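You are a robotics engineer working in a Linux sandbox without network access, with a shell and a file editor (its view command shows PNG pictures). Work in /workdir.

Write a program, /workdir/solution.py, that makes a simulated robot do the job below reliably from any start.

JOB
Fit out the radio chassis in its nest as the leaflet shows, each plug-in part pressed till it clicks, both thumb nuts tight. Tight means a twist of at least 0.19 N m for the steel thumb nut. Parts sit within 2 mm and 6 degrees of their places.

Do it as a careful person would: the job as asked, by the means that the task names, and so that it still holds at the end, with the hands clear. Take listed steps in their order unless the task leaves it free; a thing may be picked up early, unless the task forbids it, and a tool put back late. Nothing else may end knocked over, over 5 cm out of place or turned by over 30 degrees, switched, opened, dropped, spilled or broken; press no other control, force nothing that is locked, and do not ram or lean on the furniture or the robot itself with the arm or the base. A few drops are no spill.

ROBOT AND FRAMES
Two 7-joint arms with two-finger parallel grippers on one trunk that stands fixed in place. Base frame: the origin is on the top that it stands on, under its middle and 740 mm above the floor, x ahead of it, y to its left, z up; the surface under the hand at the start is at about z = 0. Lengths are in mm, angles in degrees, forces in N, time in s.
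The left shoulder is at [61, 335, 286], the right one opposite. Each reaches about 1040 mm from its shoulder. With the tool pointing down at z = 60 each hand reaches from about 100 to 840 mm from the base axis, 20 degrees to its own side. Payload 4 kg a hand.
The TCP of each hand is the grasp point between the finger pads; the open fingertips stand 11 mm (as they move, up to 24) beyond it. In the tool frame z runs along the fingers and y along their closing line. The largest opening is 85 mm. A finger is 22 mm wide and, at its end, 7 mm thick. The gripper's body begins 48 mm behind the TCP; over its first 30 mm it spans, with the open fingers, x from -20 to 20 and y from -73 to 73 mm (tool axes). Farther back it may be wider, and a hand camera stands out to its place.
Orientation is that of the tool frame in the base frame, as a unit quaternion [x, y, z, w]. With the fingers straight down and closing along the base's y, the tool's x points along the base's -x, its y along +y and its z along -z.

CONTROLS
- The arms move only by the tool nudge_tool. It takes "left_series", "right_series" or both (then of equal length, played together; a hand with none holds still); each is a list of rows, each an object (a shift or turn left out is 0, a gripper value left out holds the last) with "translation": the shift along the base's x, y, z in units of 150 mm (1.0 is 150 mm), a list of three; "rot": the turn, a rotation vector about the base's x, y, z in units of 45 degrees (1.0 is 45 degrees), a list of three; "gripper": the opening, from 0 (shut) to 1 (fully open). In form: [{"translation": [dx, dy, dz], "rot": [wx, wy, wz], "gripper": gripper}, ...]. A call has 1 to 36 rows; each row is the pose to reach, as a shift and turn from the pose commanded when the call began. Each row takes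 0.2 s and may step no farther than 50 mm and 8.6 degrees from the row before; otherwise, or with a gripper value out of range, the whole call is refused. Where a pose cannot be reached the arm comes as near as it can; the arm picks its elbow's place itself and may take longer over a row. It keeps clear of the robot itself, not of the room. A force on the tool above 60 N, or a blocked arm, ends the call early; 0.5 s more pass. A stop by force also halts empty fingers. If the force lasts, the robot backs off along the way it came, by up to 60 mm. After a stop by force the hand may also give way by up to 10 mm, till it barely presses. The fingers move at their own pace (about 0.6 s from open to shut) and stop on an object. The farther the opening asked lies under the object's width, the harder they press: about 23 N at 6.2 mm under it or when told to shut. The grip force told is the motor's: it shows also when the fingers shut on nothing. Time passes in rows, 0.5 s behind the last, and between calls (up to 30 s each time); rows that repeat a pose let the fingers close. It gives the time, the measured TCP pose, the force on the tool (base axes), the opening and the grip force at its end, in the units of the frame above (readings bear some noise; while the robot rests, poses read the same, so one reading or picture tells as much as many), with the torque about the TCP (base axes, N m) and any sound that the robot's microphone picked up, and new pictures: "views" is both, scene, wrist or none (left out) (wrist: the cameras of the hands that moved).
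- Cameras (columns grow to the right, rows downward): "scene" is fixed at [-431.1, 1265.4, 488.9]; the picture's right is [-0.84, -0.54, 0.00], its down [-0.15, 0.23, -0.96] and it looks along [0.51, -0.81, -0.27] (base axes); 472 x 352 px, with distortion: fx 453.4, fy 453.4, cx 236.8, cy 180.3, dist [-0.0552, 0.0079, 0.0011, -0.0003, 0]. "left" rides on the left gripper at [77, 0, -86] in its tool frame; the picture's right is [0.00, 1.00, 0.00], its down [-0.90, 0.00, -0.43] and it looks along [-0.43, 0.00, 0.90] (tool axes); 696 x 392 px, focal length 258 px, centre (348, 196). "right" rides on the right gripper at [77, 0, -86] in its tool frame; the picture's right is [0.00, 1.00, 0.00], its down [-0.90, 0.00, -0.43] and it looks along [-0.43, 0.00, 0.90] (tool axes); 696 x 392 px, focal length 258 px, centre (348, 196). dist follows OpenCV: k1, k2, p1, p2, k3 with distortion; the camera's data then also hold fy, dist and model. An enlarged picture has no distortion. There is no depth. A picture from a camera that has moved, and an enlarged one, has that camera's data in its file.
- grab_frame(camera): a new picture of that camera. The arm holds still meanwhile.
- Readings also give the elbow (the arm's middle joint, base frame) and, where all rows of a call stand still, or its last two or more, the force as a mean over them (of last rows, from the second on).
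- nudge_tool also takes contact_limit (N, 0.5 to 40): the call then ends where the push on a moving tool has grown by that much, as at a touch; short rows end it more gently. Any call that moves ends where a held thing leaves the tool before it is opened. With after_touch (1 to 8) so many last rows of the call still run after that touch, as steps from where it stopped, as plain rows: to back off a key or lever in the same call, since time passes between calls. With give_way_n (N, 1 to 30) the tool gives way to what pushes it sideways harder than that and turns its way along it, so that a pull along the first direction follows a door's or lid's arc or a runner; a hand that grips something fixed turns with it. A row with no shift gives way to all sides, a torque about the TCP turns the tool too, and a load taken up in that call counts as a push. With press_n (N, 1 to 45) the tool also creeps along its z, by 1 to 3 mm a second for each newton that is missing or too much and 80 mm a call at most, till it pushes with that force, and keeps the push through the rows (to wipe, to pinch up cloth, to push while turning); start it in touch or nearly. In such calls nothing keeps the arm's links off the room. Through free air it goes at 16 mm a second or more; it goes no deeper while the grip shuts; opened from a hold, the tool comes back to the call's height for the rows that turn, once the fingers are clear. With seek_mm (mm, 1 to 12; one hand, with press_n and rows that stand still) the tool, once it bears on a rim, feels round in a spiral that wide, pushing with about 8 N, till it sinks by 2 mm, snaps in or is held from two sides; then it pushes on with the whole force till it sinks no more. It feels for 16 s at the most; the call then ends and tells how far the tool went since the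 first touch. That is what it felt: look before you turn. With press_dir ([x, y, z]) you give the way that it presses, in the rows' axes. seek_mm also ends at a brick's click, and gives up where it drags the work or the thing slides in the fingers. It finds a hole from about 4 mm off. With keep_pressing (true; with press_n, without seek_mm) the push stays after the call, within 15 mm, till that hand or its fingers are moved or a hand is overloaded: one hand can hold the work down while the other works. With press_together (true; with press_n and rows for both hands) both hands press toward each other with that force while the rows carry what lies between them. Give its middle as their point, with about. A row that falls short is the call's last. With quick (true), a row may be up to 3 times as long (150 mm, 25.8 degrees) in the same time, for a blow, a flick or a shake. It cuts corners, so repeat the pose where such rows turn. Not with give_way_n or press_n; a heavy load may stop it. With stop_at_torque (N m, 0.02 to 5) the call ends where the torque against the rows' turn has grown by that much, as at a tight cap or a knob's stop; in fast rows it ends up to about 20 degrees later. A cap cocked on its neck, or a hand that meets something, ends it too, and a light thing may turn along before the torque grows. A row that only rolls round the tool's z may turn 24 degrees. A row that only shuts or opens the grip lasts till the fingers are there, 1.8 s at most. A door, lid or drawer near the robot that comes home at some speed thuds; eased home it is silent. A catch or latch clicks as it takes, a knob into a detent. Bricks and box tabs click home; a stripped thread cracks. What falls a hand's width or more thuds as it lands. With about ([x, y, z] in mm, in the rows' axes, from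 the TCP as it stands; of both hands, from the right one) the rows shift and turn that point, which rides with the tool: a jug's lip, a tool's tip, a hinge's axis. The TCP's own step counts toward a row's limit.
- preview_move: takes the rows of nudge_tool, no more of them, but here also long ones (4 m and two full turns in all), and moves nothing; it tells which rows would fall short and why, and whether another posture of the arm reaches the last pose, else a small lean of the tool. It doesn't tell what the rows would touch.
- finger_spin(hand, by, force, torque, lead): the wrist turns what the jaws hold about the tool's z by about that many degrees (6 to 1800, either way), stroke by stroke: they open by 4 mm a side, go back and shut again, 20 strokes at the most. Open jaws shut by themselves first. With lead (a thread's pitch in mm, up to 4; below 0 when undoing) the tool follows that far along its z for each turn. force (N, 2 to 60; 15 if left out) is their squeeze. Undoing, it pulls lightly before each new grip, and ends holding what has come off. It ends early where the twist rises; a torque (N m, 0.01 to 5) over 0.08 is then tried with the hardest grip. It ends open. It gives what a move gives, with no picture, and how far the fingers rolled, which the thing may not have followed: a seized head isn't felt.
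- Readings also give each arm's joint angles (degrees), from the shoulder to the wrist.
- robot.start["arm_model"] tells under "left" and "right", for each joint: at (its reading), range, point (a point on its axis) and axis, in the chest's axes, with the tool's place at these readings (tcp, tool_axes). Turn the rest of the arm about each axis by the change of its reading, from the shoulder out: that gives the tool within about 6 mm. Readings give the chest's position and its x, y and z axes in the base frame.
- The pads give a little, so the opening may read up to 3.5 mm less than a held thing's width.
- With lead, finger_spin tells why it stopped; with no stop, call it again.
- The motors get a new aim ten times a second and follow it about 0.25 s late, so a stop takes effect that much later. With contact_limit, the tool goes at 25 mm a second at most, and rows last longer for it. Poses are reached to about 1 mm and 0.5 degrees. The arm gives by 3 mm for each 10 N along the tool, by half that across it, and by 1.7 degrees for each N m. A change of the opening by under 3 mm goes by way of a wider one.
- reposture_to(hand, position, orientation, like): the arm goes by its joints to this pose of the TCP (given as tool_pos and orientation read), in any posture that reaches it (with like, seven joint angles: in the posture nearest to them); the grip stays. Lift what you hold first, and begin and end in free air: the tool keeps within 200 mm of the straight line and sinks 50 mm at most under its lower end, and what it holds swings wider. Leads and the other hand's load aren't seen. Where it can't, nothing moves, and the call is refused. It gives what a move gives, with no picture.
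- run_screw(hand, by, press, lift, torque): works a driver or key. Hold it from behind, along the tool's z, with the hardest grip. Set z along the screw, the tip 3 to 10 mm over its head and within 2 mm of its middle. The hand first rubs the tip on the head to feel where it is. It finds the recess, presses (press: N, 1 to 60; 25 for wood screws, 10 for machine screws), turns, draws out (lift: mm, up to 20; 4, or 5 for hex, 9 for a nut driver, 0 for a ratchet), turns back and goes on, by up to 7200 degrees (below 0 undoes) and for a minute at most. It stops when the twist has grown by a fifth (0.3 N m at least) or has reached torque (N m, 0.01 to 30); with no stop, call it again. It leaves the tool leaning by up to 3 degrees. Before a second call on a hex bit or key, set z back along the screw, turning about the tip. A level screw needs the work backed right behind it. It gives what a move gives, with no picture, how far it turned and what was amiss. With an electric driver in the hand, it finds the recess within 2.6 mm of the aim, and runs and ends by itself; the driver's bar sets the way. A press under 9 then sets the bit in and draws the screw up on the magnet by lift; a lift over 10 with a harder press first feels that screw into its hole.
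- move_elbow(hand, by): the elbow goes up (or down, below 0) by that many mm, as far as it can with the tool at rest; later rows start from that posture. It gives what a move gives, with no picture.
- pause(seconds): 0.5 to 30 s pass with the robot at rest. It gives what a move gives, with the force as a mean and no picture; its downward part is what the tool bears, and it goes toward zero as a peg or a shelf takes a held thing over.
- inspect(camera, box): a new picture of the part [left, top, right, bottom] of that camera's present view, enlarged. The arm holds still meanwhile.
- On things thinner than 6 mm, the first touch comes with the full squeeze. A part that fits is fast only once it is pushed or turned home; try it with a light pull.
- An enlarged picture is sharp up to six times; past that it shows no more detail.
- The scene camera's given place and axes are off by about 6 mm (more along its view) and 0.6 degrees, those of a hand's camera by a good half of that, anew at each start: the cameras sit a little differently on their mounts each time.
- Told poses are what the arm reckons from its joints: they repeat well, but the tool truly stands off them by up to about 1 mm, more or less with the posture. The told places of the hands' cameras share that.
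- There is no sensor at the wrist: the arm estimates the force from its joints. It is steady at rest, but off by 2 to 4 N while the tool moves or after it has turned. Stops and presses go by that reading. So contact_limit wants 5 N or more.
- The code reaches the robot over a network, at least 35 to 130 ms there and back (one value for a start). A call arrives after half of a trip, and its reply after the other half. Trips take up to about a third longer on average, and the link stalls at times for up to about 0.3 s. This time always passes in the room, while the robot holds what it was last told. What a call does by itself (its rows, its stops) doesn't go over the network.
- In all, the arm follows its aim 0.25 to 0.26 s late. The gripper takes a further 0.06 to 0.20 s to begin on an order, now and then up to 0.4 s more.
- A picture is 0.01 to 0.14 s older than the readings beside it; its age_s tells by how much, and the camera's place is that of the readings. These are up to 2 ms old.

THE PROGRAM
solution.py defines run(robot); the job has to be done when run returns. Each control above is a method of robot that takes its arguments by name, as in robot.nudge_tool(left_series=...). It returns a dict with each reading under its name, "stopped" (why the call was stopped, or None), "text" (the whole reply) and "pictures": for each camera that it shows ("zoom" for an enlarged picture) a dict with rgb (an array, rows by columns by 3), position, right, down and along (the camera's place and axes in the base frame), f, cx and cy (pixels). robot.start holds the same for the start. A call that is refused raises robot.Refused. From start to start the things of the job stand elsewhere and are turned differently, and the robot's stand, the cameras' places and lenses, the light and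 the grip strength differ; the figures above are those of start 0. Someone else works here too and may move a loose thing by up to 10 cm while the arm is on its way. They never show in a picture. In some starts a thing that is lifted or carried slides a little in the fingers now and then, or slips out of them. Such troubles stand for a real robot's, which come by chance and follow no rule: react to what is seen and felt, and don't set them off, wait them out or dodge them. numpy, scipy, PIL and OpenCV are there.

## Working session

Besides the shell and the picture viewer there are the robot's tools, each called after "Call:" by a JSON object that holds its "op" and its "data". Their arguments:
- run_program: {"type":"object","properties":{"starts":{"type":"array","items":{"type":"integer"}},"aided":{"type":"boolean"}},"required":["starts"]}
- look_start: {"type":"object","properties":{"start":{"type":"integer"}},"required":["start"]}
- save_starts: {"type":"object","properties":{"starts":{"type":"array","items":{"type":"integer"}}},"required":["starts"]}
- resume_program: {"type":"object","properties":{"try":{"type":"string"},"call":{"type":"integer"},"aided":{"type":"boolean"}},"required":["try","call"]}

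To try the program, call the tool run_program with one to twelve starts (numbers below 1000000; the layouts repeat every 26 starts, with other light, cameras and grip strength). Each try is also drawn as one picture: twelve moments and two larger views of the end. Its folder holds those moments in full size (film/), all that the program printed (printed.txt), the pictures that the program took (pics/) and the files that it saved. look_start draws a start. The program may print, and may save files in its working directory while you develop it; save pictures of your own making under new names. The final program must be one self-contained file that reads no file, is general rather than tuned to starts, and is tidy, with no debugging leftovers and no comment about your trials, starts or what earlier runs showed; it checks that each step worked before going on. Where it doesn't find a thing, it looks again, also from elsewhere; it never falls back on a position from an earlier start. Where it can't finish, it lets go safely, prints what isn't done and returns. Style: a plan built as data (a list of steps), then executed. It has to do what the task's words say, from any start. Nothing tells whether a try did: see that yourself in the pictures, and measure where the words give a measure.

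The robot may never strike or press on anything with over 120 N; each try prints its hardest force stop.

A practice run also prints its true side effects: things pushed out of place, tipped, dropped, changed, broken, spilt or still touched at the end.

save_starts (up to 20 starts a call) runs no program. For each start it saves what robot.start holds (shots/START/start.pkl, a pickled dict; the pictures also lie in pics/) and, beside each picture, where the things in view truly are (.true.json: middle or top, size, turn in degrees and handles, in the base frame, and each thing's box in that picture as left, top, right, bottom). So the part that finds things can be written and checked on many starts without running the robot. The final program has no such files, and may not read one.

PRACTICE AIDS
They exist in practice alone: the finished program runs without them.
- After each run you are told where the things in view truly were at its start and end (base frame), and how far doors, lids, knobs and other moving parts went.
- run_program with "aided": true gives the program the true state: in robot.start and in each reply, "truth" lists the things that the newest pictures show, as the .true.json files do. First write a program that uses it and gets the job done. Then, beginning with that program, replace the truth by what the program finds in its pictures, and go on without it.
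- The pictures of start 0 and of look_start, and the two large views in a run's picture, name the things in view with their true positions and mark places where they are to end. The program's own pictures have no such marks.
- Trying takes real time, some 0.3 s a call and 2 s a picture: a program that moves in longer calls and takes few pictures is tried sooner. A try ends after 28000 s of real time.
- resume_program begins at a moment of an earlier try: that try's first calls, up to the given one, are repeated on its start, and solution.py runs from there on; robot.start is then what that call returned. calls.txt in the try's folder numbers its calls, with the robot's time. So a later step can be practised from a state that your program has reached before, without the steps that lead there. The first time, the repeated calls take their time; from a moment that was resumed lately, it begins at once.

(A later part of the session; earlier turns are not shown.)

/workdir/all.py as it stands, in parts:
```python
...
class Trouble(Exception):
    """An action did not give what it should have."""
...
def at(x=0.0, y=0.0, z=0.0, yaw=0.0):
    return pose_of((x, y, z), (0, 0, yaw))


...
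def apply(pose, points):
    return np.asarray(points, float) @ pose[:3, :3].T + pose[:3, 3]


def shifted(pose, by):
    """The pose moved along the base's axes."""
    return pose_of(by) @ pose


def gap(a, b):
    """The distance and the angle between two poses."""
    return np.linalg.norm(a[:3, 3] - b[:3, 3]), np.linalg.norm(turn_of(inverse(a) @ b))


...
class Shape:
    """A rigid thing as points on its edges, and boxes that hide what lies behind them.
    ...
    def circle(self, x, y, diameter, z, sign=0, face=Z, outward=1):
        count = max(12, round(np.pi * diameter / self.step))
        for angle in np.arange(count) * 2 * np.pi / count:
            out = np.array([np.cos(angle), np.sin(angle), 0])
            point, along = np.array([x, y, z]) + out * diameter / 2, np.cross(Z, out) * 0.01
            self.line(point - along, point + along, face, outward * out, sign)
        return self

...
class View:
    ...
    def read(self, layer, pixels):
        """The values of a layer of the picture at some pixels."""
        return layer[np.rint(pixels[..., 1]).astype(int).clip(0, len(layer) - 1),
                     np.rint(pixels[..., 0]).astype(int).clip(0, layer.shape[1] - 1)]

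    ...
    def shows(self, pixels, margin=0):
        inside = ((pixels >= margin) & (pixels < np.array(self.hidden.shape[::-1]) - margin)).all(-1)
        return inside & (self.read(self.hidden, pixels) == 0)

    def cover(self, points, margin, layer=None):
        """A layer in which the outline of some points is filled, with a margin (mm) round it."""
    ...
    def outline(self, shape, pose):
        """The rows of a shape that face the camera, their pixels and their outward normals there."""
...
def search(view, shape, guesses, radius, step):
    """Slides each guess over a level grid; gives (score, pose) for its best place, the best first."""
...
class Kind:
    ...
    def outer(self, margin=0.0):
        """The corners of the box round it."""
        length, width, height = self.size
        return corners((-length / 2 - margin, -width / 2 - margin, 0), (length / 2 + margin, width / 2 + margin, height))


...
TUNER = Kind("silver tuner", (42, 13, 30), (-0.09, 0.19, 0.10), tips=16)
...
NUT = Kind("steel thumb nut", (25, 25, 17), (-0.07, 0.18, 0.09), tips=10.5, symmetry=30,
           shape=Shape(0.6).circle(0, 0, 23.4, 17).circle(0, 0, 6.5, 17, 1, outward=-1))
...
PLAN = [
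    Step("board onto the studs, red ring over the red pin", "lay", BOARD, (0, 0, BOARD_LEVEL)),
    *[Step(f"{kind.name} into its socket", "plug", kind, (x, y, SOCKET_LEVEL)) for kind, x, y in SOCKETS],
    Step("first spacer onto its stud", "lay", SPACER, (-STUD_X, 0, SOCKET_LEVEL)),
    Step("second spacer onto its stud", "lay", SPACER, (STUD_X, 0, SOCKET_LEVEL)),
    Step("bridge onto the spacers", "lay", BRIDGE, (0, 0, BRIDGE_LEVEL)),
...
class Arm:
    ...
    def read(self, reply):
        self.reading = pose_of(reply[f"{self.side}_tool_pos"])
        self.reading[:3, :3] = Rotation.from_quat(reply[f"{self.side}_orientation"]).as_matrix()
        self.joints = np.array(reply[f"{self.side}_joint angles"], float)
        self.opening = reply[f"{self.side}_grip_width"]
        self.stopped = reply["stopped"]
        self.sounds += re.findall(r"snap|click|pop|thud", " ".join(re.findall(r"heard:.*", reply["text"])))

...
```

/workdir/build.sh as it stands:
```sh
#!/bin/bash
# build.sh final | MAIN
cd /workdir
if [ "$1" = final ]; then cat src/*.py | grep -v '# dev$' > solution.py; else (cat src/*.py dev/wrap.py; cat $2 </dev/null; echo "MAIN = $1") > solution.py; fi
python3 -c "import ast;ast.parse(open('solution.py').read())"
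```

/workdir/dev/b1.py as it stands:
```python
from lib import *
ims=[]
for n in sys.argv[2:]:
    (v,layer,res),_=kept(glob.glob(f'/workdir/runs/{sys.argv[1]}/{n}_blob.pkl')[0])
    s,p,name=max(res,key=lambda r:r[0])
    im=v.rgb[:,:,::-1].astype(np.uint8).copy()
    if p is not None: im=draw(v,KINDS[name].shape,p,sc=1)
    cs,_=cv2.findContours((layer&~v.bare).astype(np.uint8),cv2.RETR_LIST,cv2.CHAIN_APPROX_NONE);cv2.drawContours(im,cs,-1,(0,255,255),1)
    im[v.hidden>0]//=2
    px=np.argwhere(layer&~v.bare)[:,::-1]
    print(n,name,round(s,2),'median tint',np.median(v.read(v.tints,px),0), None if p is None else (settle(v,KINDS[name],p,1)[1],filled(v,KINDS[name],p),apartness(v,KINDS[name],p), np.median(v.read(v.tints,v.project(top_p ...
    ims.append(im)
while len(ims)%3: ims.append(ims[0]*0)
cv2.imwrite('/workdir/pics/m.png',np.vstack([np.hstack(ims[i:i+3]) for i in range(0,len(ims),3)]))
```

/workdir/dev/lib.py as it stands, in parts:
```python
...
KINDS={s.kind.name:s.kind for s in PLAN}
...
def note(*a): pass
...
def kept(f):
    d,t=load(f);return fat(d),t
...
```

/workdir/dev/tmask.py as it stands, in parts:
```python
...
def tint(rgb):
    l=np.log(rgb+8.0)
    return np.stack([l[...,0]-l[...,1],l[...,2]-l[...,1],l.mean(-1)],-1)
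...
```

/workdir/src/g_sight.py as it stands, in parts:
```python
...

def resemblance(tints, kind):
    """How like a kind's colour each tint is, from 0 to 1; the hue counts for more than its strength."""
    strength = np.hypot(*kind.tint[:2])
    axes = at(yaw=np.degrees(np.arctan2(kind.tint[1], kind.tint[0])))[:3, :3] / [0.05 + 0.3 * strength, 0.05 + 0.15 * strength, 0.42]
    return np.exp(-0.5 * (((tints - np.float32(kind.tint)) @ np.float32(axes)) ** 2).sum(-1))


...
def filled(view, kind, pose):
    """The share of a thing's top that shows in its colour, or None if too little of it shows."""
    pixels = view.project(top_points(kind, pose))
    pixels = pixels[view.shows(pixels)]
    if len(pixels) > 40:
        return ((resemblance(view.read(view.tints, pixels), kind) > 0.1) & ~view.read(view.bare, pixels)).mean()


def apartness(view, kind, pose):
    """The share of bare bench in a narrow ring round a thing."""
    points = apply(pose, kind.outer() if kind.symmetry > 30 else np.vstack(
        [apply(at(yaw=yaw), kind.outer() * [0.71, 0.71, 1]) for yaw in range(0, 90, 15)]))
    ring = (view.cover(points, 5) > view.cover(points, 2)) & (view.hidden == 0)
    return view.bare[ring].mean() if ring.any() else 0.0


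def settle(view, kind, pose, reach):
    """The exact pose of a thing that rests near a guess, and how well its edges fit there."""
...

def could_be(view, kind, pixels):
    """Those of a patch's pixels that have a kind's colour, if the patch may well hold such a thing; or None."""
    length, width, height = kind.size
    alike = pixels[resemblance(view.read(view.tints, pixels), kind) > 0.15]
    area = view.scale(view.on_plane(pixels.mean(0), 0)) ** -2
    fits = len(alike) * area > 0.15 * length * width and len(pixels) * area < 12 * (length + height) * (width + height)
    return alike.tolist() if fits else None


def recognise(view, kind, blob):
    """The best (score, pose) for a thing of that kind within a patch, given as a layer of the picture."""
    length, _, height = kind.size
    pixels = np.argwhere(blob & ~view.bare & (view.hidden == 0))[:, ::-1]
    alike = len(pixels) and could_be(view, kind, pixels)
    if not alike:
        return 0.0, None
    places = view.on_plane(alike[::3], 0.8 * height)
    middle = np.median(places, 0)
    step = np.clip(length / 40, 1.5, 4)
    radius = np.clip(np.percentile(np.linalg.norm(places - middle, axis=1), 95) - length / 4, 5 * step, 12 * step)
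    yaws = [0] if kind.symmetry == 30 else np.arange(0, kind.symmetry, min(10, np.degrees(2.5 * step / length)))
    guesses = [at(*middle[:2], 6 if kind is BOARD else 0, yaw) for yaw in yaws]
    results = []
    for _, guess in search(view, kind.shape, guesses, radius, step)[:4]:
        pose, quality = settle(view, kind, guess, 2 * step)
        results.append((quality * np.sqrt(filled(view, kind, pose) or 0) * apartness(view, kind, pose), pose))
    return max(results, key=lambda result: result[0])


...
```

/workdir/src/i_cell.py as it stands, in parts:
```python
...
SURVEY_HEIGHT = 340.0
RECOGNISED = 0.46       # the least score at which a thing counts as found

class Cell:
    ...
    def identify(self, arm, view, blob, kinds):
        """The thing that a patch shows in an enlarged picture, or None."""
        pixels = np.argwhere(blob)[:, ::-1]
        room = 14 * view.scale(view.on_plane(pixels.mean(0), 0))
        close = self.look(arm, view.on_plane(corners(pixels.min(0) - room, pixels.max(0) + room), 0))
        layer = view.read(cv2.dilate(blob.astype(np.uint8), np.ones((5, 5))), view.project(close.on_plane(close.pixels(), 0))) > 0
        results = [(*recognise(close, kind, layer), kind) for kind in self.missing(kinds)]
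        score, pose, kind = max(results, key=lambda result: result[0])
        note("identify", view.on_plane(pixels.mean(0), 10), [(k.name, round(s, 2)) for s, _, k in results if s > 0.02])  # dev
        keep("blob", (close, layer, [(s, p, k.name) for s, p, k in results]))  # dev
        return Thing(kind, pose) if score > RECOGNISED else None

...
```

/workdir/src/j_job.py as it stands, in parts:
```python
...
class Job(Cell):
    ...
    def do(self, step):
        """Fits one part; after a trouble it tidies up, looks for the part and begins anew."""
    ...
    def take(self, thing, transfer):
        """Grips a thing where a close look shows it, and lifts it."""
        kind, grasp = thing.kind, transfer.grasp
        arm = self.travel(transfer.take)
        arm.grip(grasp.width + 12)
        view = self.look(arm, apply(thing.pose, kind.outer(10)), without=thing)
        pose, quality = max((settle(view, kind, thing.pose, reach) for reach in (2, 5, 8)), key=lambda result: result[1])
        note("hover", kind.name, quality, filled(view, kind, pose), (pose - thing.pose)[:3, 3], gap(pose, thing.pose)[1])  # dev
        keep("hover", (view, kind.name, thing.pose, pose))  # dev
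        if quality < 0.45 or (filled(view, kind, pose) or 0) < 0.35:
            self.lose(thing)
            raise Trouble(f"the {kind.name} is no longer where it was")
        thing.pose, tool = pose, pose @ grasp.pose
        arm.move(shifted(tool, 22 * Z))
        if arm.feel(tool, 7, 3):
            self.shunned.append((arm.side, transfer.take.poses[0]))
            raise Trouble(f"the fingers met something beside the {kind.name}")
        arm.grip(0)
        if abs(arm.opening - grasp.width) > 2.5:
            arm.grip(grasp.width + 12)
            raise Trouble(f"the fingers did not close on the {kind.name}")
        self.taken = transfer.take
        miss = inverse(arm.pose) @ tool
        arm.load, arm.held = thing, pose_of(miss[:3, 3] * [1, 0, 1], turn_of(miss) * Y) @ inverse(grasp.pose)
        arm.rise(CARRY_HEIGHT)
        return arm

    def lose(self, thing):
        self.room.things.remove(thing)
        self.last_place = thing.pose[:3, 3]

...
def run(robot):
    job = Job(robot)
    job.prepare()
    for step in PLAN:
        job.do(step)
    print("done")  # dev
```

View /workdir/pics/m.png

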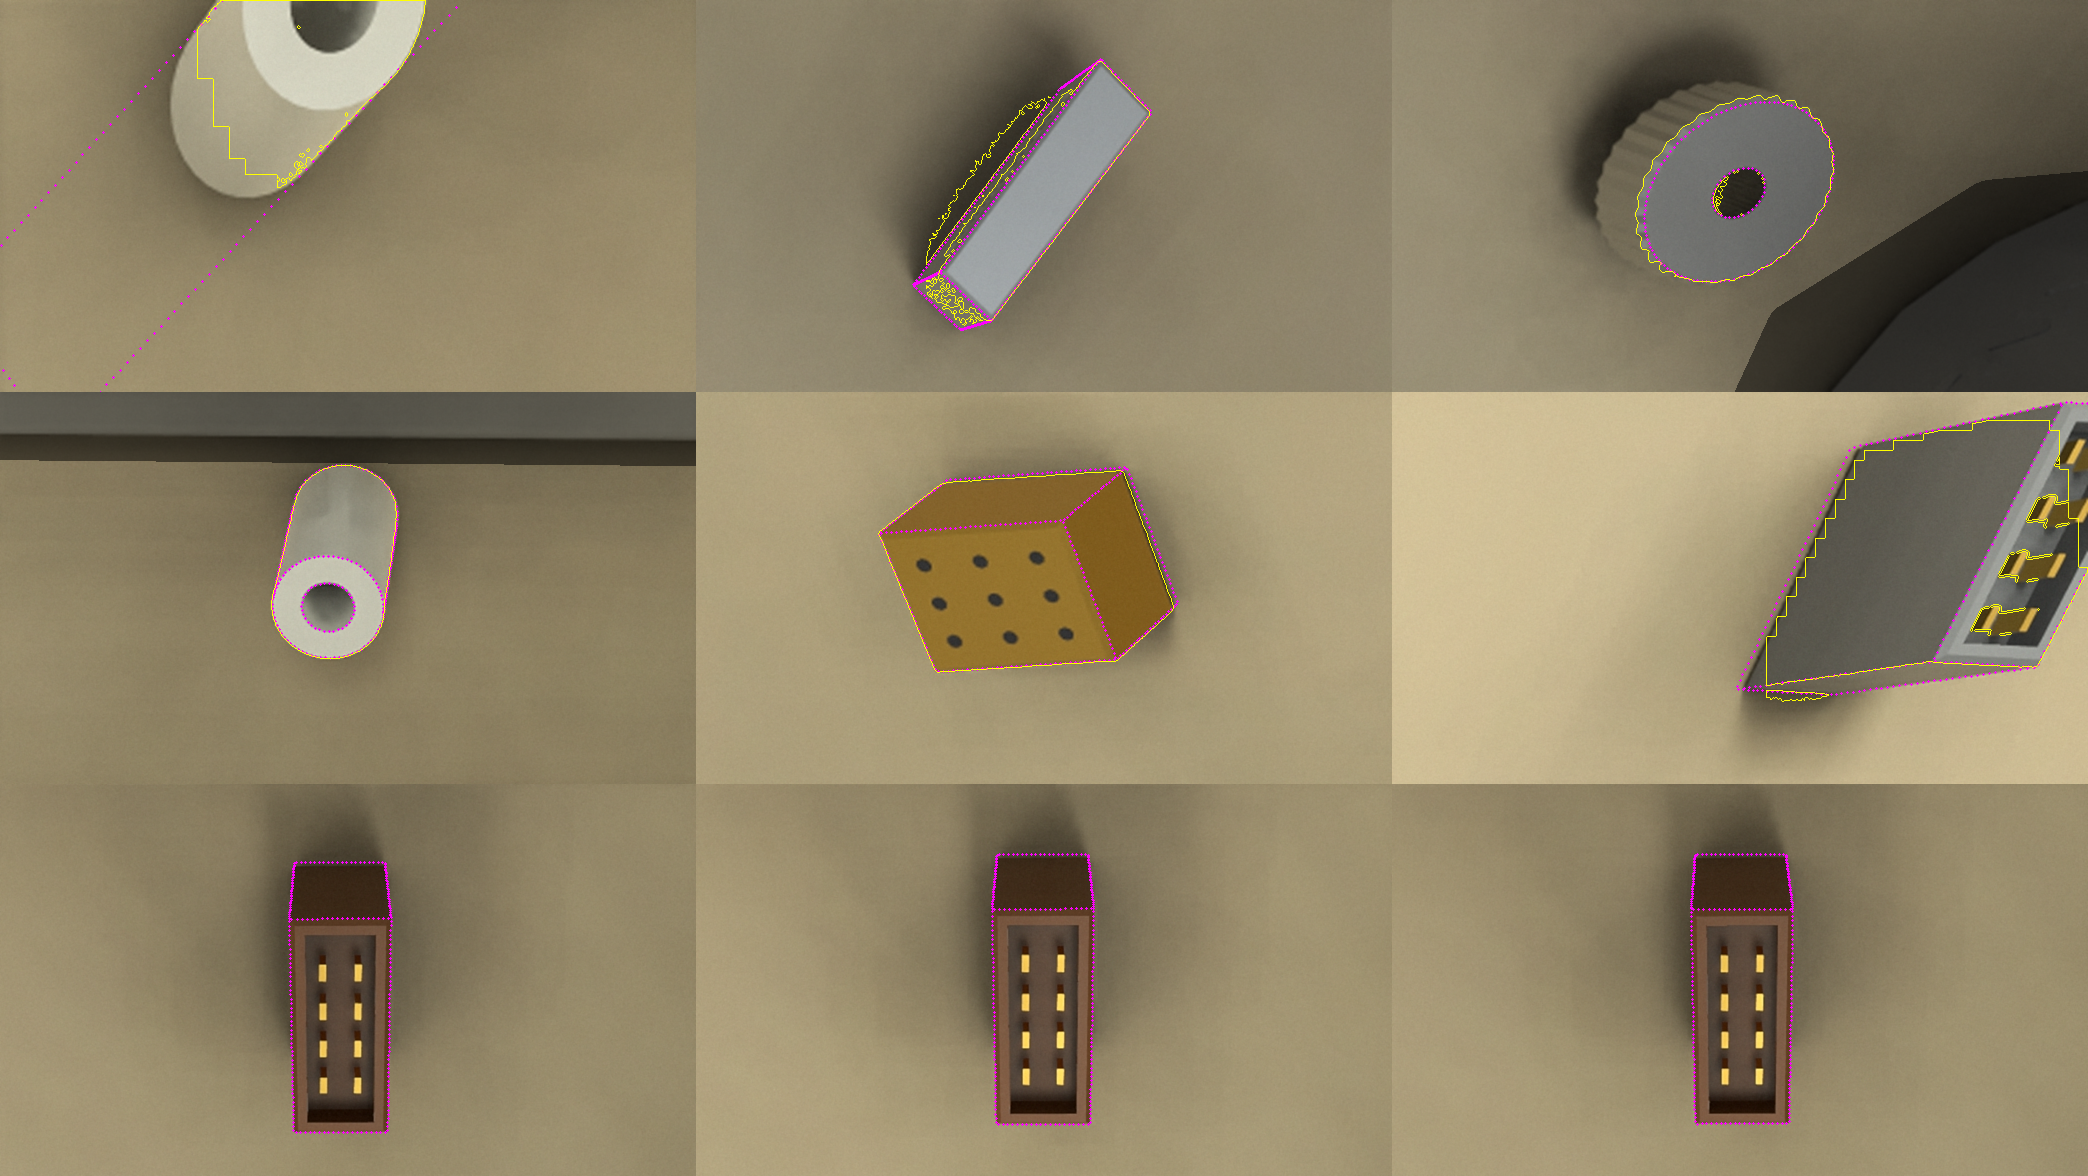

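```bash
cd /workdir; python3 - <<'EOF'
def sub(f,a,b,n=1):
    s=open(f).read();assert a in s,(f,a);open(f,'w').write(s.replace(a,b,n))
sub('src/g_sight.py','''    """How like a kind's colour each tint is, from 0 to 1; the hue counts for more than its strength."""
    strength = np.hypot(*kind.tint[:2])
    axes = at(yaw=np.degrees(np.arctan2(kind.tint[1], kind.tint[0])))[:3, :3] / [0.05 + 0.3 * strength, 0.05 + 0.15 * strength, 0.42]
''','''    """How like a kind's colour each tint is, from 0 to 1; glare weakens a colour but keeps its hue."""
    red, blue = np.subtract(kind.tint[:2], WHITE)
    strength = np.hypot(red, blue)
    axes = at(yaw=np.degrees(np.arctan2(blue, red)))[:3, :3] / [0.085 + 0.28 * strength, 0.075 + 0.08 * strength, 0.42]
''')
sub('src/g_sight.py','''def resemblance(''','''WHITE = (-0.07, 0.18)


def resemblance(''')
EOF
cd dev; cat > b2.py <<'EOF'
from lib import *
from multiprocessing import Pool
K=list(dict.fromkeys([s.kind for s in PLAN]))
def one(f):
    (v,layer,res),_=kept(f)
    old=max(res,key=lambda r:r[0])
    r=sorted([(*recognise(v,k,layer),k) for k in K],key=lambda r:-r[0])
    s,p,k=r[0]
    return ' '.join(map(str,(f.split('/')[-2][:3],f[-12:-9],'old',old[2][:10],round(old[0],2),'new',[(k.name[:10],round(float(s),2)) for s,p,k in r[:2]], '' if p is None else np.round([settle(v,k,p,1)[1],filled(v,k,p) or 0,apartness(v,k,p)],2))))
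fs=[f for a in sys.argv[1:] for f in sorted(glob.glob(f'/workdir/runs/{a}*/*_blob.pkl'))[1:]]
with Pool(os.cpu_count()) as p: print('\n'.join(p.map(one,fs)))
EOF
nproc; time python3 b2.py 020 021; python3 - <<'EOF'
from lib import *
for f in sorted(glob.glob('/workdir/runs/02[01]*/*hover.pkl')):
    (v,name,g,p),t=kept(f);k=KINDS[name];print(name[:10],round(filled(v,k,p) or 0,2),round(apartness(v,k,p),2),end='; ')
for d in (23,23.4,23.8,24.2,24.6):
    NUT.shape=Shape(0.6).circle(0, 0, d, 17).circle(0, 0, 6.5, 17, 1, outward=-1);q=[]
    for f in('020_start0/015','020_start0/019','021_start1/010','021_start1/018'):
        (v,layer,res),_=kept(f'/workdir/runs/{f}_blob.pkl');q.append(recognise(v,NUT,layer)[0])
    print(d,np.round(q,2))
EOF
```

```text
2
020 002 old green main 0.66 new [('green main', 0.74), ('hold-down ', 0.03)] [0.9  0.85 0.89]
020 003 old hold-down  0.82 new [('hold-down ', 0.82), ('silver tun', 0.19)] [0.82 1.   1.  ]
020 004 old black heat 0.5 new [('black heat', 0.56), ('grey speak', 0.2)] [0.68 0.67 1.  ]
020 005 old white spac 0.09 new [('hold-down ', 0.24), ('grey speak', 0.1)] [0.29 0.67 1.  ]
020 006 old silver tun 0.73 new [('silver tun', 0.73), ('grey speak', 0.25)] [0.73 1.   1.  ]
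020 007 old blue wirel 0.87 new [('blue wirel', 0.87), ('grey speak', 0.04)] [0.87 1.   1.  ]
020 008 old grey speak 0.28 new [('grey speak', 0.28), ('silver tun', 0.24)] [0.3  1.   0.75]
020 009 old brown powe 0.44 new [('brown powe', 0.66), ('orange rel', 0.33)] [0.78 0.72 1.  ]
020 010 old orange rel 0.77 new [('orange rel', 0.77), ('brown powe', 0.19)] [0.76 1.   1.  ]
020 011 old yellow pho 0.61 new [('yellow pho', 0.72), ('gold shiel', 0.09)] [0.8 0.8 1. ]
020 012 old grey speak 0.58 new [('grey speak', 0.66), ('silver tun', 0.29)] [0.74 0.78 1.  ]
020 013 old white spac 0.98 new [('white spac', 0.98), ('silver tun', 0.33)] [0.98 1.   1.  ]
020 014 old white spac 0.95 new [('white spac', 0.97), ('silver tun', 0.31)] [0.99 0.98 1.  ]
020 015 old steel thum 0.62 new [('steel thum', 0.69), ('silver tun', 0.11)] [0.76 0.81 1.  ]
020 016 old steel thum 0.02 new [('grey speak', 0.27), ('silver tun', 0.18)] [0.45 0.89 0.64]
020 017 old gold shiel 0.73 new [('gold shiel', 0.73), ('yellow pho', 0.32)] [0.75 0.98 1.  ]
020 018 old orange rel 0.77 new [('orange rel', 0.77), ('white spac', 0.06)] [0.77 1.   1.  ]
020 019 old steel thum 0.74 new [('steel thum', 0.79), ('grey speak', 0.13)] [0.85 0.86 1.  ]
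020 020 old red blade  0.73 new [('red blade ', 0.78), ('green main', 0.0)] [0.78 1.   1.  ]
020 021 old green blad 0.01 new [('green blad', 0.89), ('green main', 0.0)] [0.89 1.   1.  ]
020 022 old green blad 0.1 new [('green blad', 0.7), ('green main', 0.0)] [0.71 1.   1.  ]
020 023 old green blad 0.08 new [('green blad', 0.85), ('green main', 0.0)] [0.85 1.   1.  ]
020 024 old green blad 0.0 new [('green main', 0.0), ('brown powe', 0.0)] 
020 025 old green blad 0.75 new [('green blad', 0.85), ('green main', 0.0)] [0.88 1.   0.96]
020 035 old grey speak 0.03 new [('hold-down ', 0.16), ('white spac', 0.1)] [0.26 0.42 0.96]
020 036 old grey speak 0.11 new [('silver tun', 0.23), ('grey speak', 0.21)] [0.33 0.98 0.71]
020 037 old grey speak 0.69 new [('grey speak', 0.73), ('silver tun', 0.33)] [0.78 0.88 1.  ]
020 053 old gold shiel 0.76 new [('gold shiel', 0.77), ('yellow pho', 0.37)] [0.78 0.96 1.  ]
020 059 old black heat 0.7 new [('black heat', 0.76), ('grey speak', 0.18)] [0.83 0.85 0.99]
021 002 old green main 0.81 new [('green main', 0.83), ('hold-down ', 0.08)] [0.91 0.81 1.  ]
021 003 old hold-down  0.88 new [('hold-down ', 0.88), ('silver tun', 0.19)] [0.88 1.   1.  ]
021 004 old brown powe 0.55 new [('brown powe', 0.56), ('orange rel', 0.34)] [0.76 0.54 1.  ]
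021 005 old yellow pho 0.57 new [('yellow pho', 0.58), ('gold shiel', 0.07)] [0.79 0.54 1.  ]
021 006 old gold shiel 0.56 new [('gold shiel', 0.57), ('yellow pho', 0.19)] [0.59 0.91 1.  ]
021 007 old blue wirel 0.81 new [('blue wirel', 0.81), ('grey speak', 0.03)] [0.81 1.   1.  ]
021 008 old grey speak 0.57 new [('grey speak', 0.57), ('silver tun', 0.31)] [0.7  0.66 1.  ]
021 009 old orange rel 0.76 new [('orange rel', 0.76), ('grey speak', 0.11)] [0.76 1.   1.  ]
021 010 old steel thum 0.63 new [('steel thum', 0.63), ('grey speak', 0.12)] [0.68 0.86 1.  ]
021 011 old green blad 0.86 new [('green blad', 0.86), ('green main', 0.0)] [0.86 1.   1.  ]
021 012 old red blade  0.9 new [('red blade ', 0.9), ('green main', 0.0)] [0.89 1.   1.  ]
021 013 old white spac 0.96 new [('white spac', 0.96), ('silver tun', 0.47)] [0.98 0.96 1.  ]
021 014 old silver tun 0.17 new [('grey speak', 0.21), ('silver tun', 0.16)] [0.31 0.57 0.9 ]
021 015 old silver tun 0.24 new [('grey speak', 0.26), ('silver tun', 0.24)] [0.52 0.8  0.55]
021 016 old silver tun 0.53 new [('silver tun', 0.53), ('grey speak', 0.23)] [0.6  1.   0.89]
021 017 old black heat 0.68 new [('black heat', 0.68), ('grey speak', 0.18)] [0.74 0.84 1.  ]
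021 018 old steel thum 0.47 new [('steel thum', 0.47), ('grey speak', 0.08)] [0.5  0.88 1.  ]
021 019 old orange rel 0.82 new [('orange rel', 0.82), ('brown powe', 0.12)] [0.84 1.   0.97]
021 020 old white spac 0.0 new [('green main', 0.0), ('brown powe', 0.0)] 
021 021 old white spac 0.05 new [('silver tun', 0.22), ('grey speak', 0.1)] [0.29 1.   0.77]
021 022 old white spac 0.34 new [('silver tun', 0.66), ('grey speak', 0.62)] [0.81 1.   0.82]
021 023 old white spac 0.99 new [('white spac', 0.99), ('silver tun', 0.27)] [0.99 1.   1.  ]
021 028 old brown powe 0.58 new [('brown powe', 0.61), ('orange rel', 0.24)] [0.64 0.89 1.  ]
021 030 old brown powe 0.59 new [('brown powe', 0.6), ('orange rel', 0.25)] [0.64 0.88 1.  ]
021 032 old brown powe 0.58 new [('brown powe', 0.6), ('orange rel', 0.26)] [0.64 0.88 1.  ]
021 034 old brown powe 0.59 new [('brown powe', 0.6), ('orange rel', 0.25)] [0.64 0.88 1.  ]
021 036 old brown powe 0.6 new [('brown powe', 0.61), ('orange rel', 0.26)] [0.65 0.88 1.  ]
021 038 old brown powe 0.62 new [('brown powe', 0.63), ('orange rel', 0.27)] [0.67 0.89 1.  ]
021 040 old brown powe 0.6 new [('brown powe', 0.61), ('orange rel', 0.25)] [0.65 0.86 1.  ]
green main 0.82 0.58; brown powe 0.9 1.0; grey speak 0.75 1.0; grey speak 0.69 0.76; grey speak 0.84 1.0; yellow pho 0.84 1.0; silver tun 1.0 1.0; blue wirel 1.0 0.98; gold shiel 0.98 1.0; gold shiel 0.72 0.76; gold shiel 0.9 1.0; black heat 0.63 1.0; black heat 0 1.0; black heat 0.84 1.0; orange rel 1.0 0.96; green main 0.83 1.0; brown powe 0.9 1.0; brown powe 0.9 1.0; brown powe 0.9 1.0; brown powe 0.9 1.0; brown powe 0.9 1.0; brown powe 0.9 1.0; brown powe 0.9 1.0; brown powe 0.9 1.0; 23 [0.68 0.68 0.62 0.49]
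23.4 [0.69 0.79 0.63 0.47]
23.8 [0.43 0.51 0.47 0.29]
24.2 [0.48 0.48 0.42 0.42]
24.6 [0.55 0.45 0.64 0.43]
real	0m22.568s
user	0m40.097s
sys	0m1.661s
```

```bash
cd /workdir/dev; python3 b1.py 021_start1 022 015 021 | cut -c1-200
```

```text
022 white spacer 0.34 median tint [-0.06  0.14  0.03] (np.float64(0.4839037866287591), np.float64(1.0), np.float64(0.7106307895897662), array([-0.05,  0.13,  0.01], dtype=float32))
015 silver tuner 0.24 median tint [-0.05  0.13  0.39] (np.float64(0.328131847225099), np.float64(0.9876543209876543), np.float64(0.7312630308350708), array([-0.05,  0.12,  0.24], dtype=float32))
021 white spacer 0.05 median tint [-0.06  0.13  0.39] (np.float64(0.14956526045193588), np.float64(1.0), np.float64(0.3343092305142794), array([-0.05,  0.13,  0.29], dtype=float32))
```

View /workdir/pics/m.png

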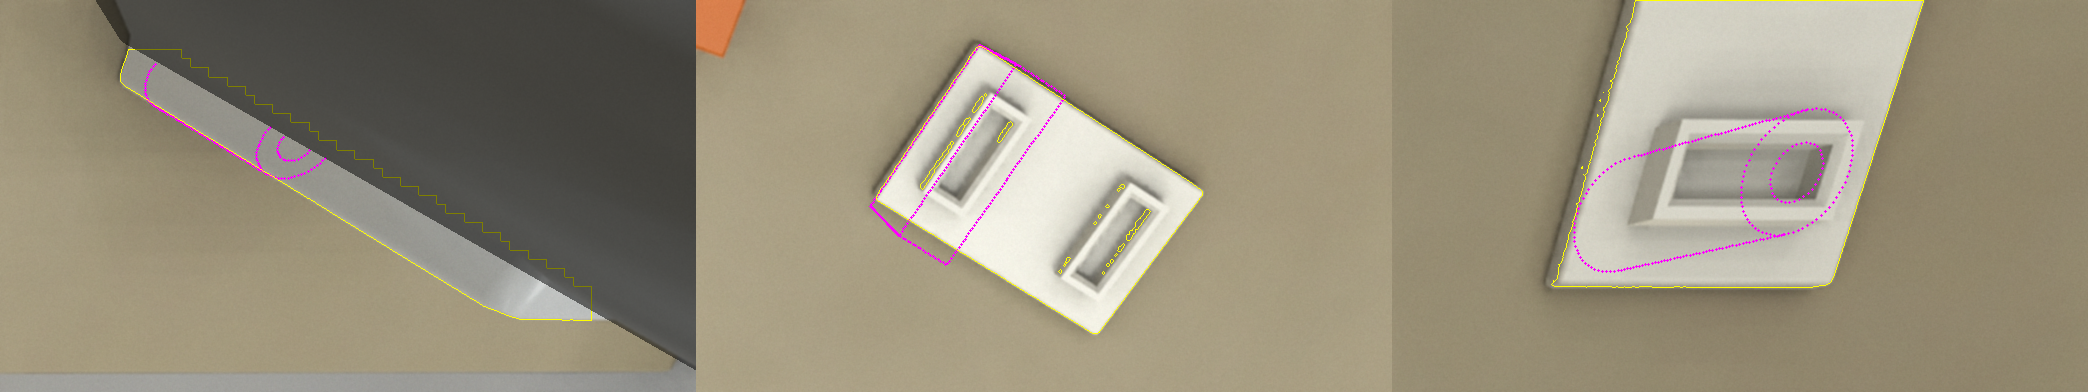

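```bash
cd /workdir; python3 - <<'EOF'
def sub(f,a,b,n=1):
    s=open(f).read();assert a in s,(f,a);open(f,'w').write(s.replace(a,b,n))
g='src/g_sight.py'
sub(g,'''def could_be(''','''def judge(view, kind, guess, reach):
    """The (score, pose) for a thing near a guess: by its edges, its colour, and how well it shows."""
    pose, quality = settle(view, kind, guess, reach)
    shown = view.shows(view.outline(kind.shape, pose)[1]).mean()
    return quality * np.sqrt(filled(view, kind, pose) or 0) * min(1, shown / 0.75) * (0.3 + 0.7 * apartness(view, kind, pose)), pose


def could_be(''')
sub(g,'''    results = []
    for _, guess in search(view, kind.shape, guesses, radius, step)[:4]:
        pose, quality = settle(view, kind, guess, 2 * step)
        results.append((quality * np.sqrt(filled(view, kind, pose) or 0) * apartness(view, kind, pose), pose))
    return max(results, key=lambda result: result[0])
''','''    return best_of(judge(view, kind, guess, 2 * step) for _, guess in search(view, kind.shape, guesses, radius, step)[:4])


def best_of(results):
    return max(results, key=lambda result: result[0])


def find_again(view, kind, pose):
    """The (score, pose) for a thing that should be at about that pose; of its like turns, the nearest."""
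    score, found = best_of([judge(view, kind, pose, 2), judge(view, kind, pose, 5),
                            recognise(view, kind, view.cover(apply(pose, kind.outer()), 12) > 0)])
    if found is None or kind.symmetry == 30:
        return score, pose if found is None else shifted(pose, (found - pose)[:3, 3])
    return score, min((found @ at(yaw=turn) for turn in range(0, 360, kind.symmetry)), key=lambda like: gap(like, pose)[1])
''')
sub('src/i_cell.py','score, pose, kind = max(results, key=lambda result: result[0])','score, pose, kind = best_of(results)')
sub('src/i_cell.py',"RECOGNISED = 0.46 ","RECOGNISED = 0.45 ")
j='src/j_job.py'
sub(j,'''        pose, quality = max((settle(view, kind, thing.pose, reach) for reach in (2, 5, 8)), key=lambda result: result[1])
        note("hover", kind.name, quality, filled(view, kind, pose), (pose - thing.pose)[:3, 3], gap(pose, thing.pose)[1])  # dev
''','''        score, pose = find_again(view, kind, thing.pose)
        note("hover", kind.name, score, filled(view, kind, pose), (pose - thing.pose)[:3, 3], gap(pose, thing.pose)[1])  # dev
''')
sub(j,'''        if quality < 0.45 or (filled(view, kind, pose) or 0) < 0.35:
            self.lose(thing)
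            raise Trouble(f"the {kind.name} is no longer where it was")
        thing.pose, tool = pose, pose @ grasp.pose
''','''        if score < 0.8 * RECOGNISED:
            self.lose(thing)
            raise Trouble(f"the {kind.name} is no longer where it was")
        moved, thing.pose, tool = max(gap(pose, thing.pose)), pose, pose @ grasp.pose
        if moved > 8:
            raise Trouble(f"the {kind.name} has been moved")
''')
sub(j,'''        job.do(step)
''','''        try:  # dev
            job.do(step)
        except Trouble as trouble:  # dev
            print("FAILED", step.title, trouble)  # dev
''')
EOF
cd dev; python3 b2.py 020 021 | awk '{print}' | sed 's/old.*new//' | cut -c1-70 | paste - - | head -40;  python3 - <<'EOF'
from lib import *
for f in sorted(glob.glob('/workdir/runs/02[01]*/*hover.pkl')):
    (v,name,g,p),t=kept(f);k=KINDS[name];t=time.time();s,q=find_again(v,k,g);print(name[:10],round(s,2),np.round(gap(p,q),1),round(time.time()-t,1),end='; ')
EOF
cd ..; ./build.sh plain_run; cd dev; python3 mock.py 020_start0 2>&1 | tail -3
```

```text
020 002  [('green main', 0.77), ('hold-down ', 0.08)] [0.9  0.85 0.89]	020 003  [('hold-down ', 0.82), ('silver tun', 0.24)] [0.82 1.   1.  ]
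020 004  [('black heat', 0.56), ('grey speak', 0.23)] [0.68 0.67 1.  ]	020 005  [('hold-down ', 0.19), ('grey speak', 0.08)] [0.29 0.67 1.  ]
020 006  [('silver tun', 0.73), ('grey speak', 0.27)] [0.73 1.   1.  ]	020 007  [('blue wirel', 0.87), ('grey speak', 0.05)] [0.87 1.   1.  ]
020 008  [('grey speak', 0.28), ('silver tun', 0.23)] [0.3  1.   0.75]	020 009  [('brown powe', 0.66), ('orange rel', 0.36)] [0.78 0.72 1.  ]
020 010  [('orange rel', 0.77), ('brown powe', 0.19)] [0.76 1.   1.  ]	020 011  [('yellow pho', 0.72), ('gold shiel', 0.09)] [0.8 0.8 1. ]
020 012  [('grey speak', 0.66), ('silver tun', 0.3)] [0.74 0.78 1.  ]	020 013  [('white spac', 0.98), ('silver tun', 0.29)] [0.98 1.   1.  ]
020 014  [('white spac', 0.97), ('silver tun', 0.23)] [0.99 0.98 1.  ]	020 015  [('steel thum', 0.63), ('silver tun', 0.09)] [0.76 0.81 1.  ]
020 016  [('grey speak', 0.31), ('silver tun', 0.22)] [0.45 0.89 0.64]	020 017  [('gold shiel', 0.73), ('yellow pho', 0.33)] [0.75 0.98 1.  ]
020 018  [('orange rel', 0.77), ('white spac', 0.07)] [0.77 1.   1.  ]	020 019  [('steel thum', 0.79), ('white spac', 0.13)] [0.85 0.86 1.  ]
020 020  [('red blade ', 0.78), ('green main', 0.0)] [0.78 1.   1.  ]	020 021  [('green blad', 0.89), ('green main', 0.0)] [0.89 1.   1.  ]
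020 022  [('green blad', 0.7), ('green main', 0.0)] [0.71 1.   1.  ]	020 023  [('green blad', 0.85), ('green main', 0.0)] [0.85 1.   1.  ]
020 024  [('green main', 0.0), ('brown powe', 0.0)] 	020 025  [('green blad', 0.86), ('green main', 0.0)] [0.88 1.   0.96]
020 035  [('hold-down ', 0.16), ('steel thum', 0.11)] [0.26 0.42 0.96]	020 036  [('silver tun', 0.26), ('grey speak', 0.24)] [0.33 0.98 0.71]
020 037  [('grey speak', 0.73), ('silver tun', 0.33)] [0.78 0.88 1.  ]	020 053  [('gold shiel', 0.77), ('yellow pho', 0.41)] [0.78 0.96 1.  ]
020 059  [('black heat', 0.77), ('grey speak', 0.23)] [0.83 0.85 0.99]	021 002  [('green main', 0.83), ('silver tun', 0.1)] [0.91 0.81 1.  ]
021 003  [('hold-down ', 0.88), ('silver tun', 0.21)] [0.88 1.   1.  ]	021 004  [('brown powe', 0.56), ('orange rel', 0.38)] [0.76 0.54 1.  ]
021 005  [('yellow pho', 0.58), ('gold shiel', 0.07)] [0.79 0.54 1.  ]	021 006  [('gold shiel', 0.57), ('yellow pho', 0.21)] [0.59 0.91 1.  ]
021 007  [('blue wirel', 0.81), ('grey speak', 0.03)] [0.81 1.   1.  ]	021 008  [('grey speak', 0.57), ('silver tun', 0.26)] [0.7  0.66 1.  ]
021 009  [('orange rel', 0.76), ('grey speak', 0.12)] [0.76 1.   1.  ]	021 010  [('steel thum', 0.63), ('grey speak', 0.12)] [0.68 0.86 1.  ]
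021 011  [('green blad', 0.86), ('green main', 0.0)] [0.86 1.   1.  ]	021 012  [('red blade ', 0.9), ('green main', 0.0)] [0.89 1.   1.  ]
021 013  [('white spac', 0.96), ('silver tun', 0.27)] [0.98 0.96 1.  ]	021 014  [('grey speak', 0.19), ('silver tun', 0.07)] [0.31 0.57 0.9 ]
021 015  [('grey speak', 0.32), ('silver tun', 0.27)] [0.52 0.8  0.55]	021 016  [('silver tun', 0.55), ('grey speak', 0.26)] [0.6  1.   0.89]
021 017  [('black heat', 0.68), ('grey speak', 0.23)] [0.74 0.84 1.  ]	021 018  [('steel thum', 0.47), ('grey speak', 0.08)] [0.5  0.88 1.  ]
021 019  [('orange rel', 0.82), ('brown powe', 0.1)] [0.84 1.   0.97]	021 020  [('green main', 0.0), ('brown powe', 0.0)] 
021 021  [('silver tun', 0.23), ('grey speak', 0.13)] [0.29 1.   0.77]	021 022  [('silver tun', 0.63), ('grey speak', 0.58)] [0.81 1.   0.82]
021 023  [('white spac', 0.99), ('silver tun', 0.27)] [0.99 1.   1.  ]	021 028  [('brown powe', 0.61), ('orange rel', 0.26)] [0.64 0.89 1.  ]
021 030  [('brown powe', 0.6), ('orange rel', 0.27)] [0.64 0.88 1.  ]	021 032  [('brown powe', 0.6), ('orange rel', 0.28)] [0.64 0.88 1.  ]
021 034  [('brown powe', 0.6), ('orange rel', 0.27)] [0.64 0.88 1.  ]	021 036  [('brown powe', 0.61), ('orange rel', 0.28)] [0.65 0.88 1.  ]
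021 038  [('brown powe', 0.63), ('orange rel', 0.29)] [0.67 0.89 1.  ]	021 040  [('brown powe', 0.61), ('orange rel', 0.27)] [0.65 0.86 1.  ]
green main 0.54 [0. 0.] 1.5; brown powe 0.82 [0. 0.] 0.2; grey speak 0.68 [0. 0.] 0.2; grey speak 0.78 [4. 0.] 0.2; grey speak 0.82 [0. 0.] 0.2; yellow pho 0.82 [0. 0.] 0.1; silver tun 0.81 [0. 0.] 0.2; blue wirel 0.91 [0. 0.] 0.1; gold shiel 0.83 [0. 0.] 0.2; gold shiel 0.74 [5.8 0.2] 0.1; gold shiel 0.69 [0. 0.] 0.1; black heat 0.5 [0.  0.1] 0.2; black heat 0.0 [0. 0.] 0.0; black heat 0.6 [0. 0.] 0.3; orange rel 0.85 [0. 0.] 0.1; green main 0.86 [0. 0.] 1.4; brown powe 0.86 [0. 0.] 0.2; brown powe 0.87 [0. 0.] 0.2; brown powe 0.86 [0. 0.] 0.2; brown powe 0.86 [0. 0.] 0.2; brown powe 0.86 [0. 0.] 0.2; brown powe 0.86 [0. 0.] 0.2; brown powe 0.87 [0. 0.] 0.2; brown powe 0.86 [0. 0.] 0.2; done
robot time 1230.200754900498 real 42 cpu 44
not in place: []
```

```bash
cd /workdir/dev; python3 - <<'EOF'
from lib import *
(v,layer,res),_=kept('/workdir/runs/021_start1/022_blob.pkl')
s,p=recognise(v,TUNER,layer);im=v.rgb[:,:,::-1].astype(np.uint8).copy();im[v.hidden>0]//=2
rows,px,n=v.outline(TUNER.shape,p);print(s,v.shows(px).mean(),p[:3,3],v.eye,v.f)
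for q in px: cv2.circle(im,tuple(np.rint(q).astype(int)),1,(255,0,255),-1)
cv2.imwrite('/workdir/pics/m.png',im)
EOF
```

```text
0.6271729129867656 0.6639344262295082 [  -4.92 -349.68    0.  ] [203.63  44.32 425.06] 2349.1
```

View /workdir/pics/m.png

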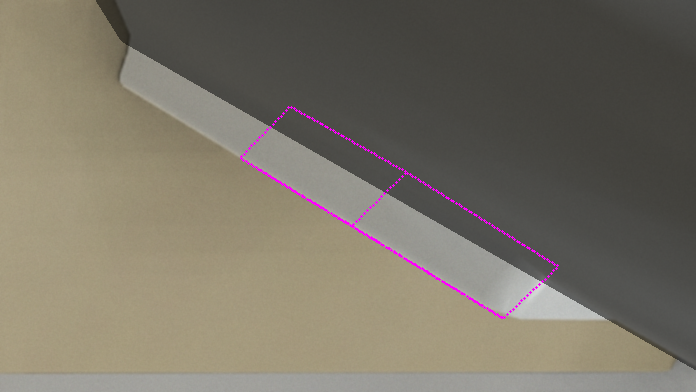

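```bash
cd /workdir; sed -i 's|min(1, shown / 0.75) \*|min(1, shown / 0.9) ** 2 *|' src/g_sight.py; cd dev; python3 - <<'EOF'
from lib import *
for f in sorted(glob.glob('/workdir/runs/02[01]*/*hover.pkl'))[:17]:
    (v,name,g,p),t=kept(f);k=KINDS[name];s,q=find_again(v,k,g);print(name[:10],round(s,2),round(v.shows(v.outline(k.shape,q)[1]).mean(),2),end='; ')
EOF
cd ..; ./build.sh plain_run
```

```text
green main 0.5 0.87; brown powe 0.82 1.0; grey speak 0.68 1.0; grey speak 0.78 1.0; grey speak 0.82 1.0; yellow pho 0.82 1.0; silver tun 0.81 1.0; blue wirel 0.91 0.92; gold shiel 0.83 1.0; gold shiel 0.74 1.0; gold shiel 0.69 1.0; black heat 0.5 1.0; black heat 0.0 1.0; black heat 0.6 1.0; orange rel 0.85 1.0; green main 0.81 0.88; brown powe 0.86 1.0; 
```

Call:
{"op": "run_program", "data": {"starts": [1], "aided": true}}

```text
start 1: the program ran to its end; ended at 1245 s after 500 calls; force stops 0; side effects: none; picture: runs/022_start1/film.png
truly, at the start (base frame, mm): green main board middle [292.0, 382.0, 24.0], turned -90.0 degrees; white spacer middle [398.0, 206.0, 16.0], turned -45.0 degrees; white spacer middle [142.0, 314.0, 16.0], turned 118.0 degrees; hold-down bridge middle [355.0, -6.0, 8.0], turned 57.0 degrees; brown power connector middle [438.0, 514.0, 12.0], turned 165.0 degrees; grey speaker connector middle [155.0, 674.0, 12.0], turned 178.0 degrees; yellow phone connector middle [316.0, 543.0, 12.0], turned -50.0 degrees; silver tuner middle [400.0, -349.0, 15.0], turned 82.0 degrees; blue wireless module middle [547.0, -40.0, 15.0], turned 112.0 degrees; black heat sink middle [526.0, -181.0, 13.0], turned 53.0 degrees; gold shield can middle [456.0, -59.0, 8.0], turned -85.0 degrees; orange relay middle [253.0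, -148.0, 11.0], turned 19.0 degrees; orange relay middle [385.0, -256.0, 11.0], turned -78.0 degrees; green blade fuse middle [247.0, -86.0, 10.0], turned 30.0 degrees; steel thumb nut middle [150.0, -333.0, 9.0], turned -136.0 degrees; steel thumb nut middle [393.0, -170.0, 9.0], turned -5.0 degrees
truly, at the end (base frame, mm): green main board middle [293.0, 160.0, 32.0], turned -90.0 degrees; white spacer middle [293.0, 232.0, 37.0], turned -45.0 degrees; white spacer middle [142.0, 314.0, 16.0], turned 118.0 degrees; hold-down bridge middle [293.0, 160.0, 60.0], turned 90.0 degrees; brown power connector middle [343.0, 206.0, 34.0], turned 90.0 degrees; grey speaker connector middle [343.0, 158.0, 34.0], turned 90.0 degrees; yellow phone connector middle [342.0, 114.0, 34.0], turned -90.0 degrees; silver tuner middle [293.0, 194.0, 37.0], turned 90.0 degrees; blue wireless module middle [292.0, 123.0, 37.0], turned 90.0 degrees; black heat sink middle [246.0, 217.0, 35.0], turned 90.0 degrees; gold shield can middle [246.0, 175.0, 30.0], turned -90.0 degrees; orange relay middle [245.0, 121.0, 33.0], turned 0.0 degrees; orange relay middle [245.0, 145.0, 33.0], turned 0.0 degrees; red blade fuse middle [236.0, 94.0, 31.0], turned 90.0 degrees; green blade fuse middle [262.0, 94.0, 31.0], turned 90.0 degrees; steel thumb nut middle [292.0, 88.0, 65.0], turned -118.0 degrees
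FAILED second spacer onto its stud the white spacer is no longer where it was
done
robot time 1244.8 real 1065 cpu 57
```

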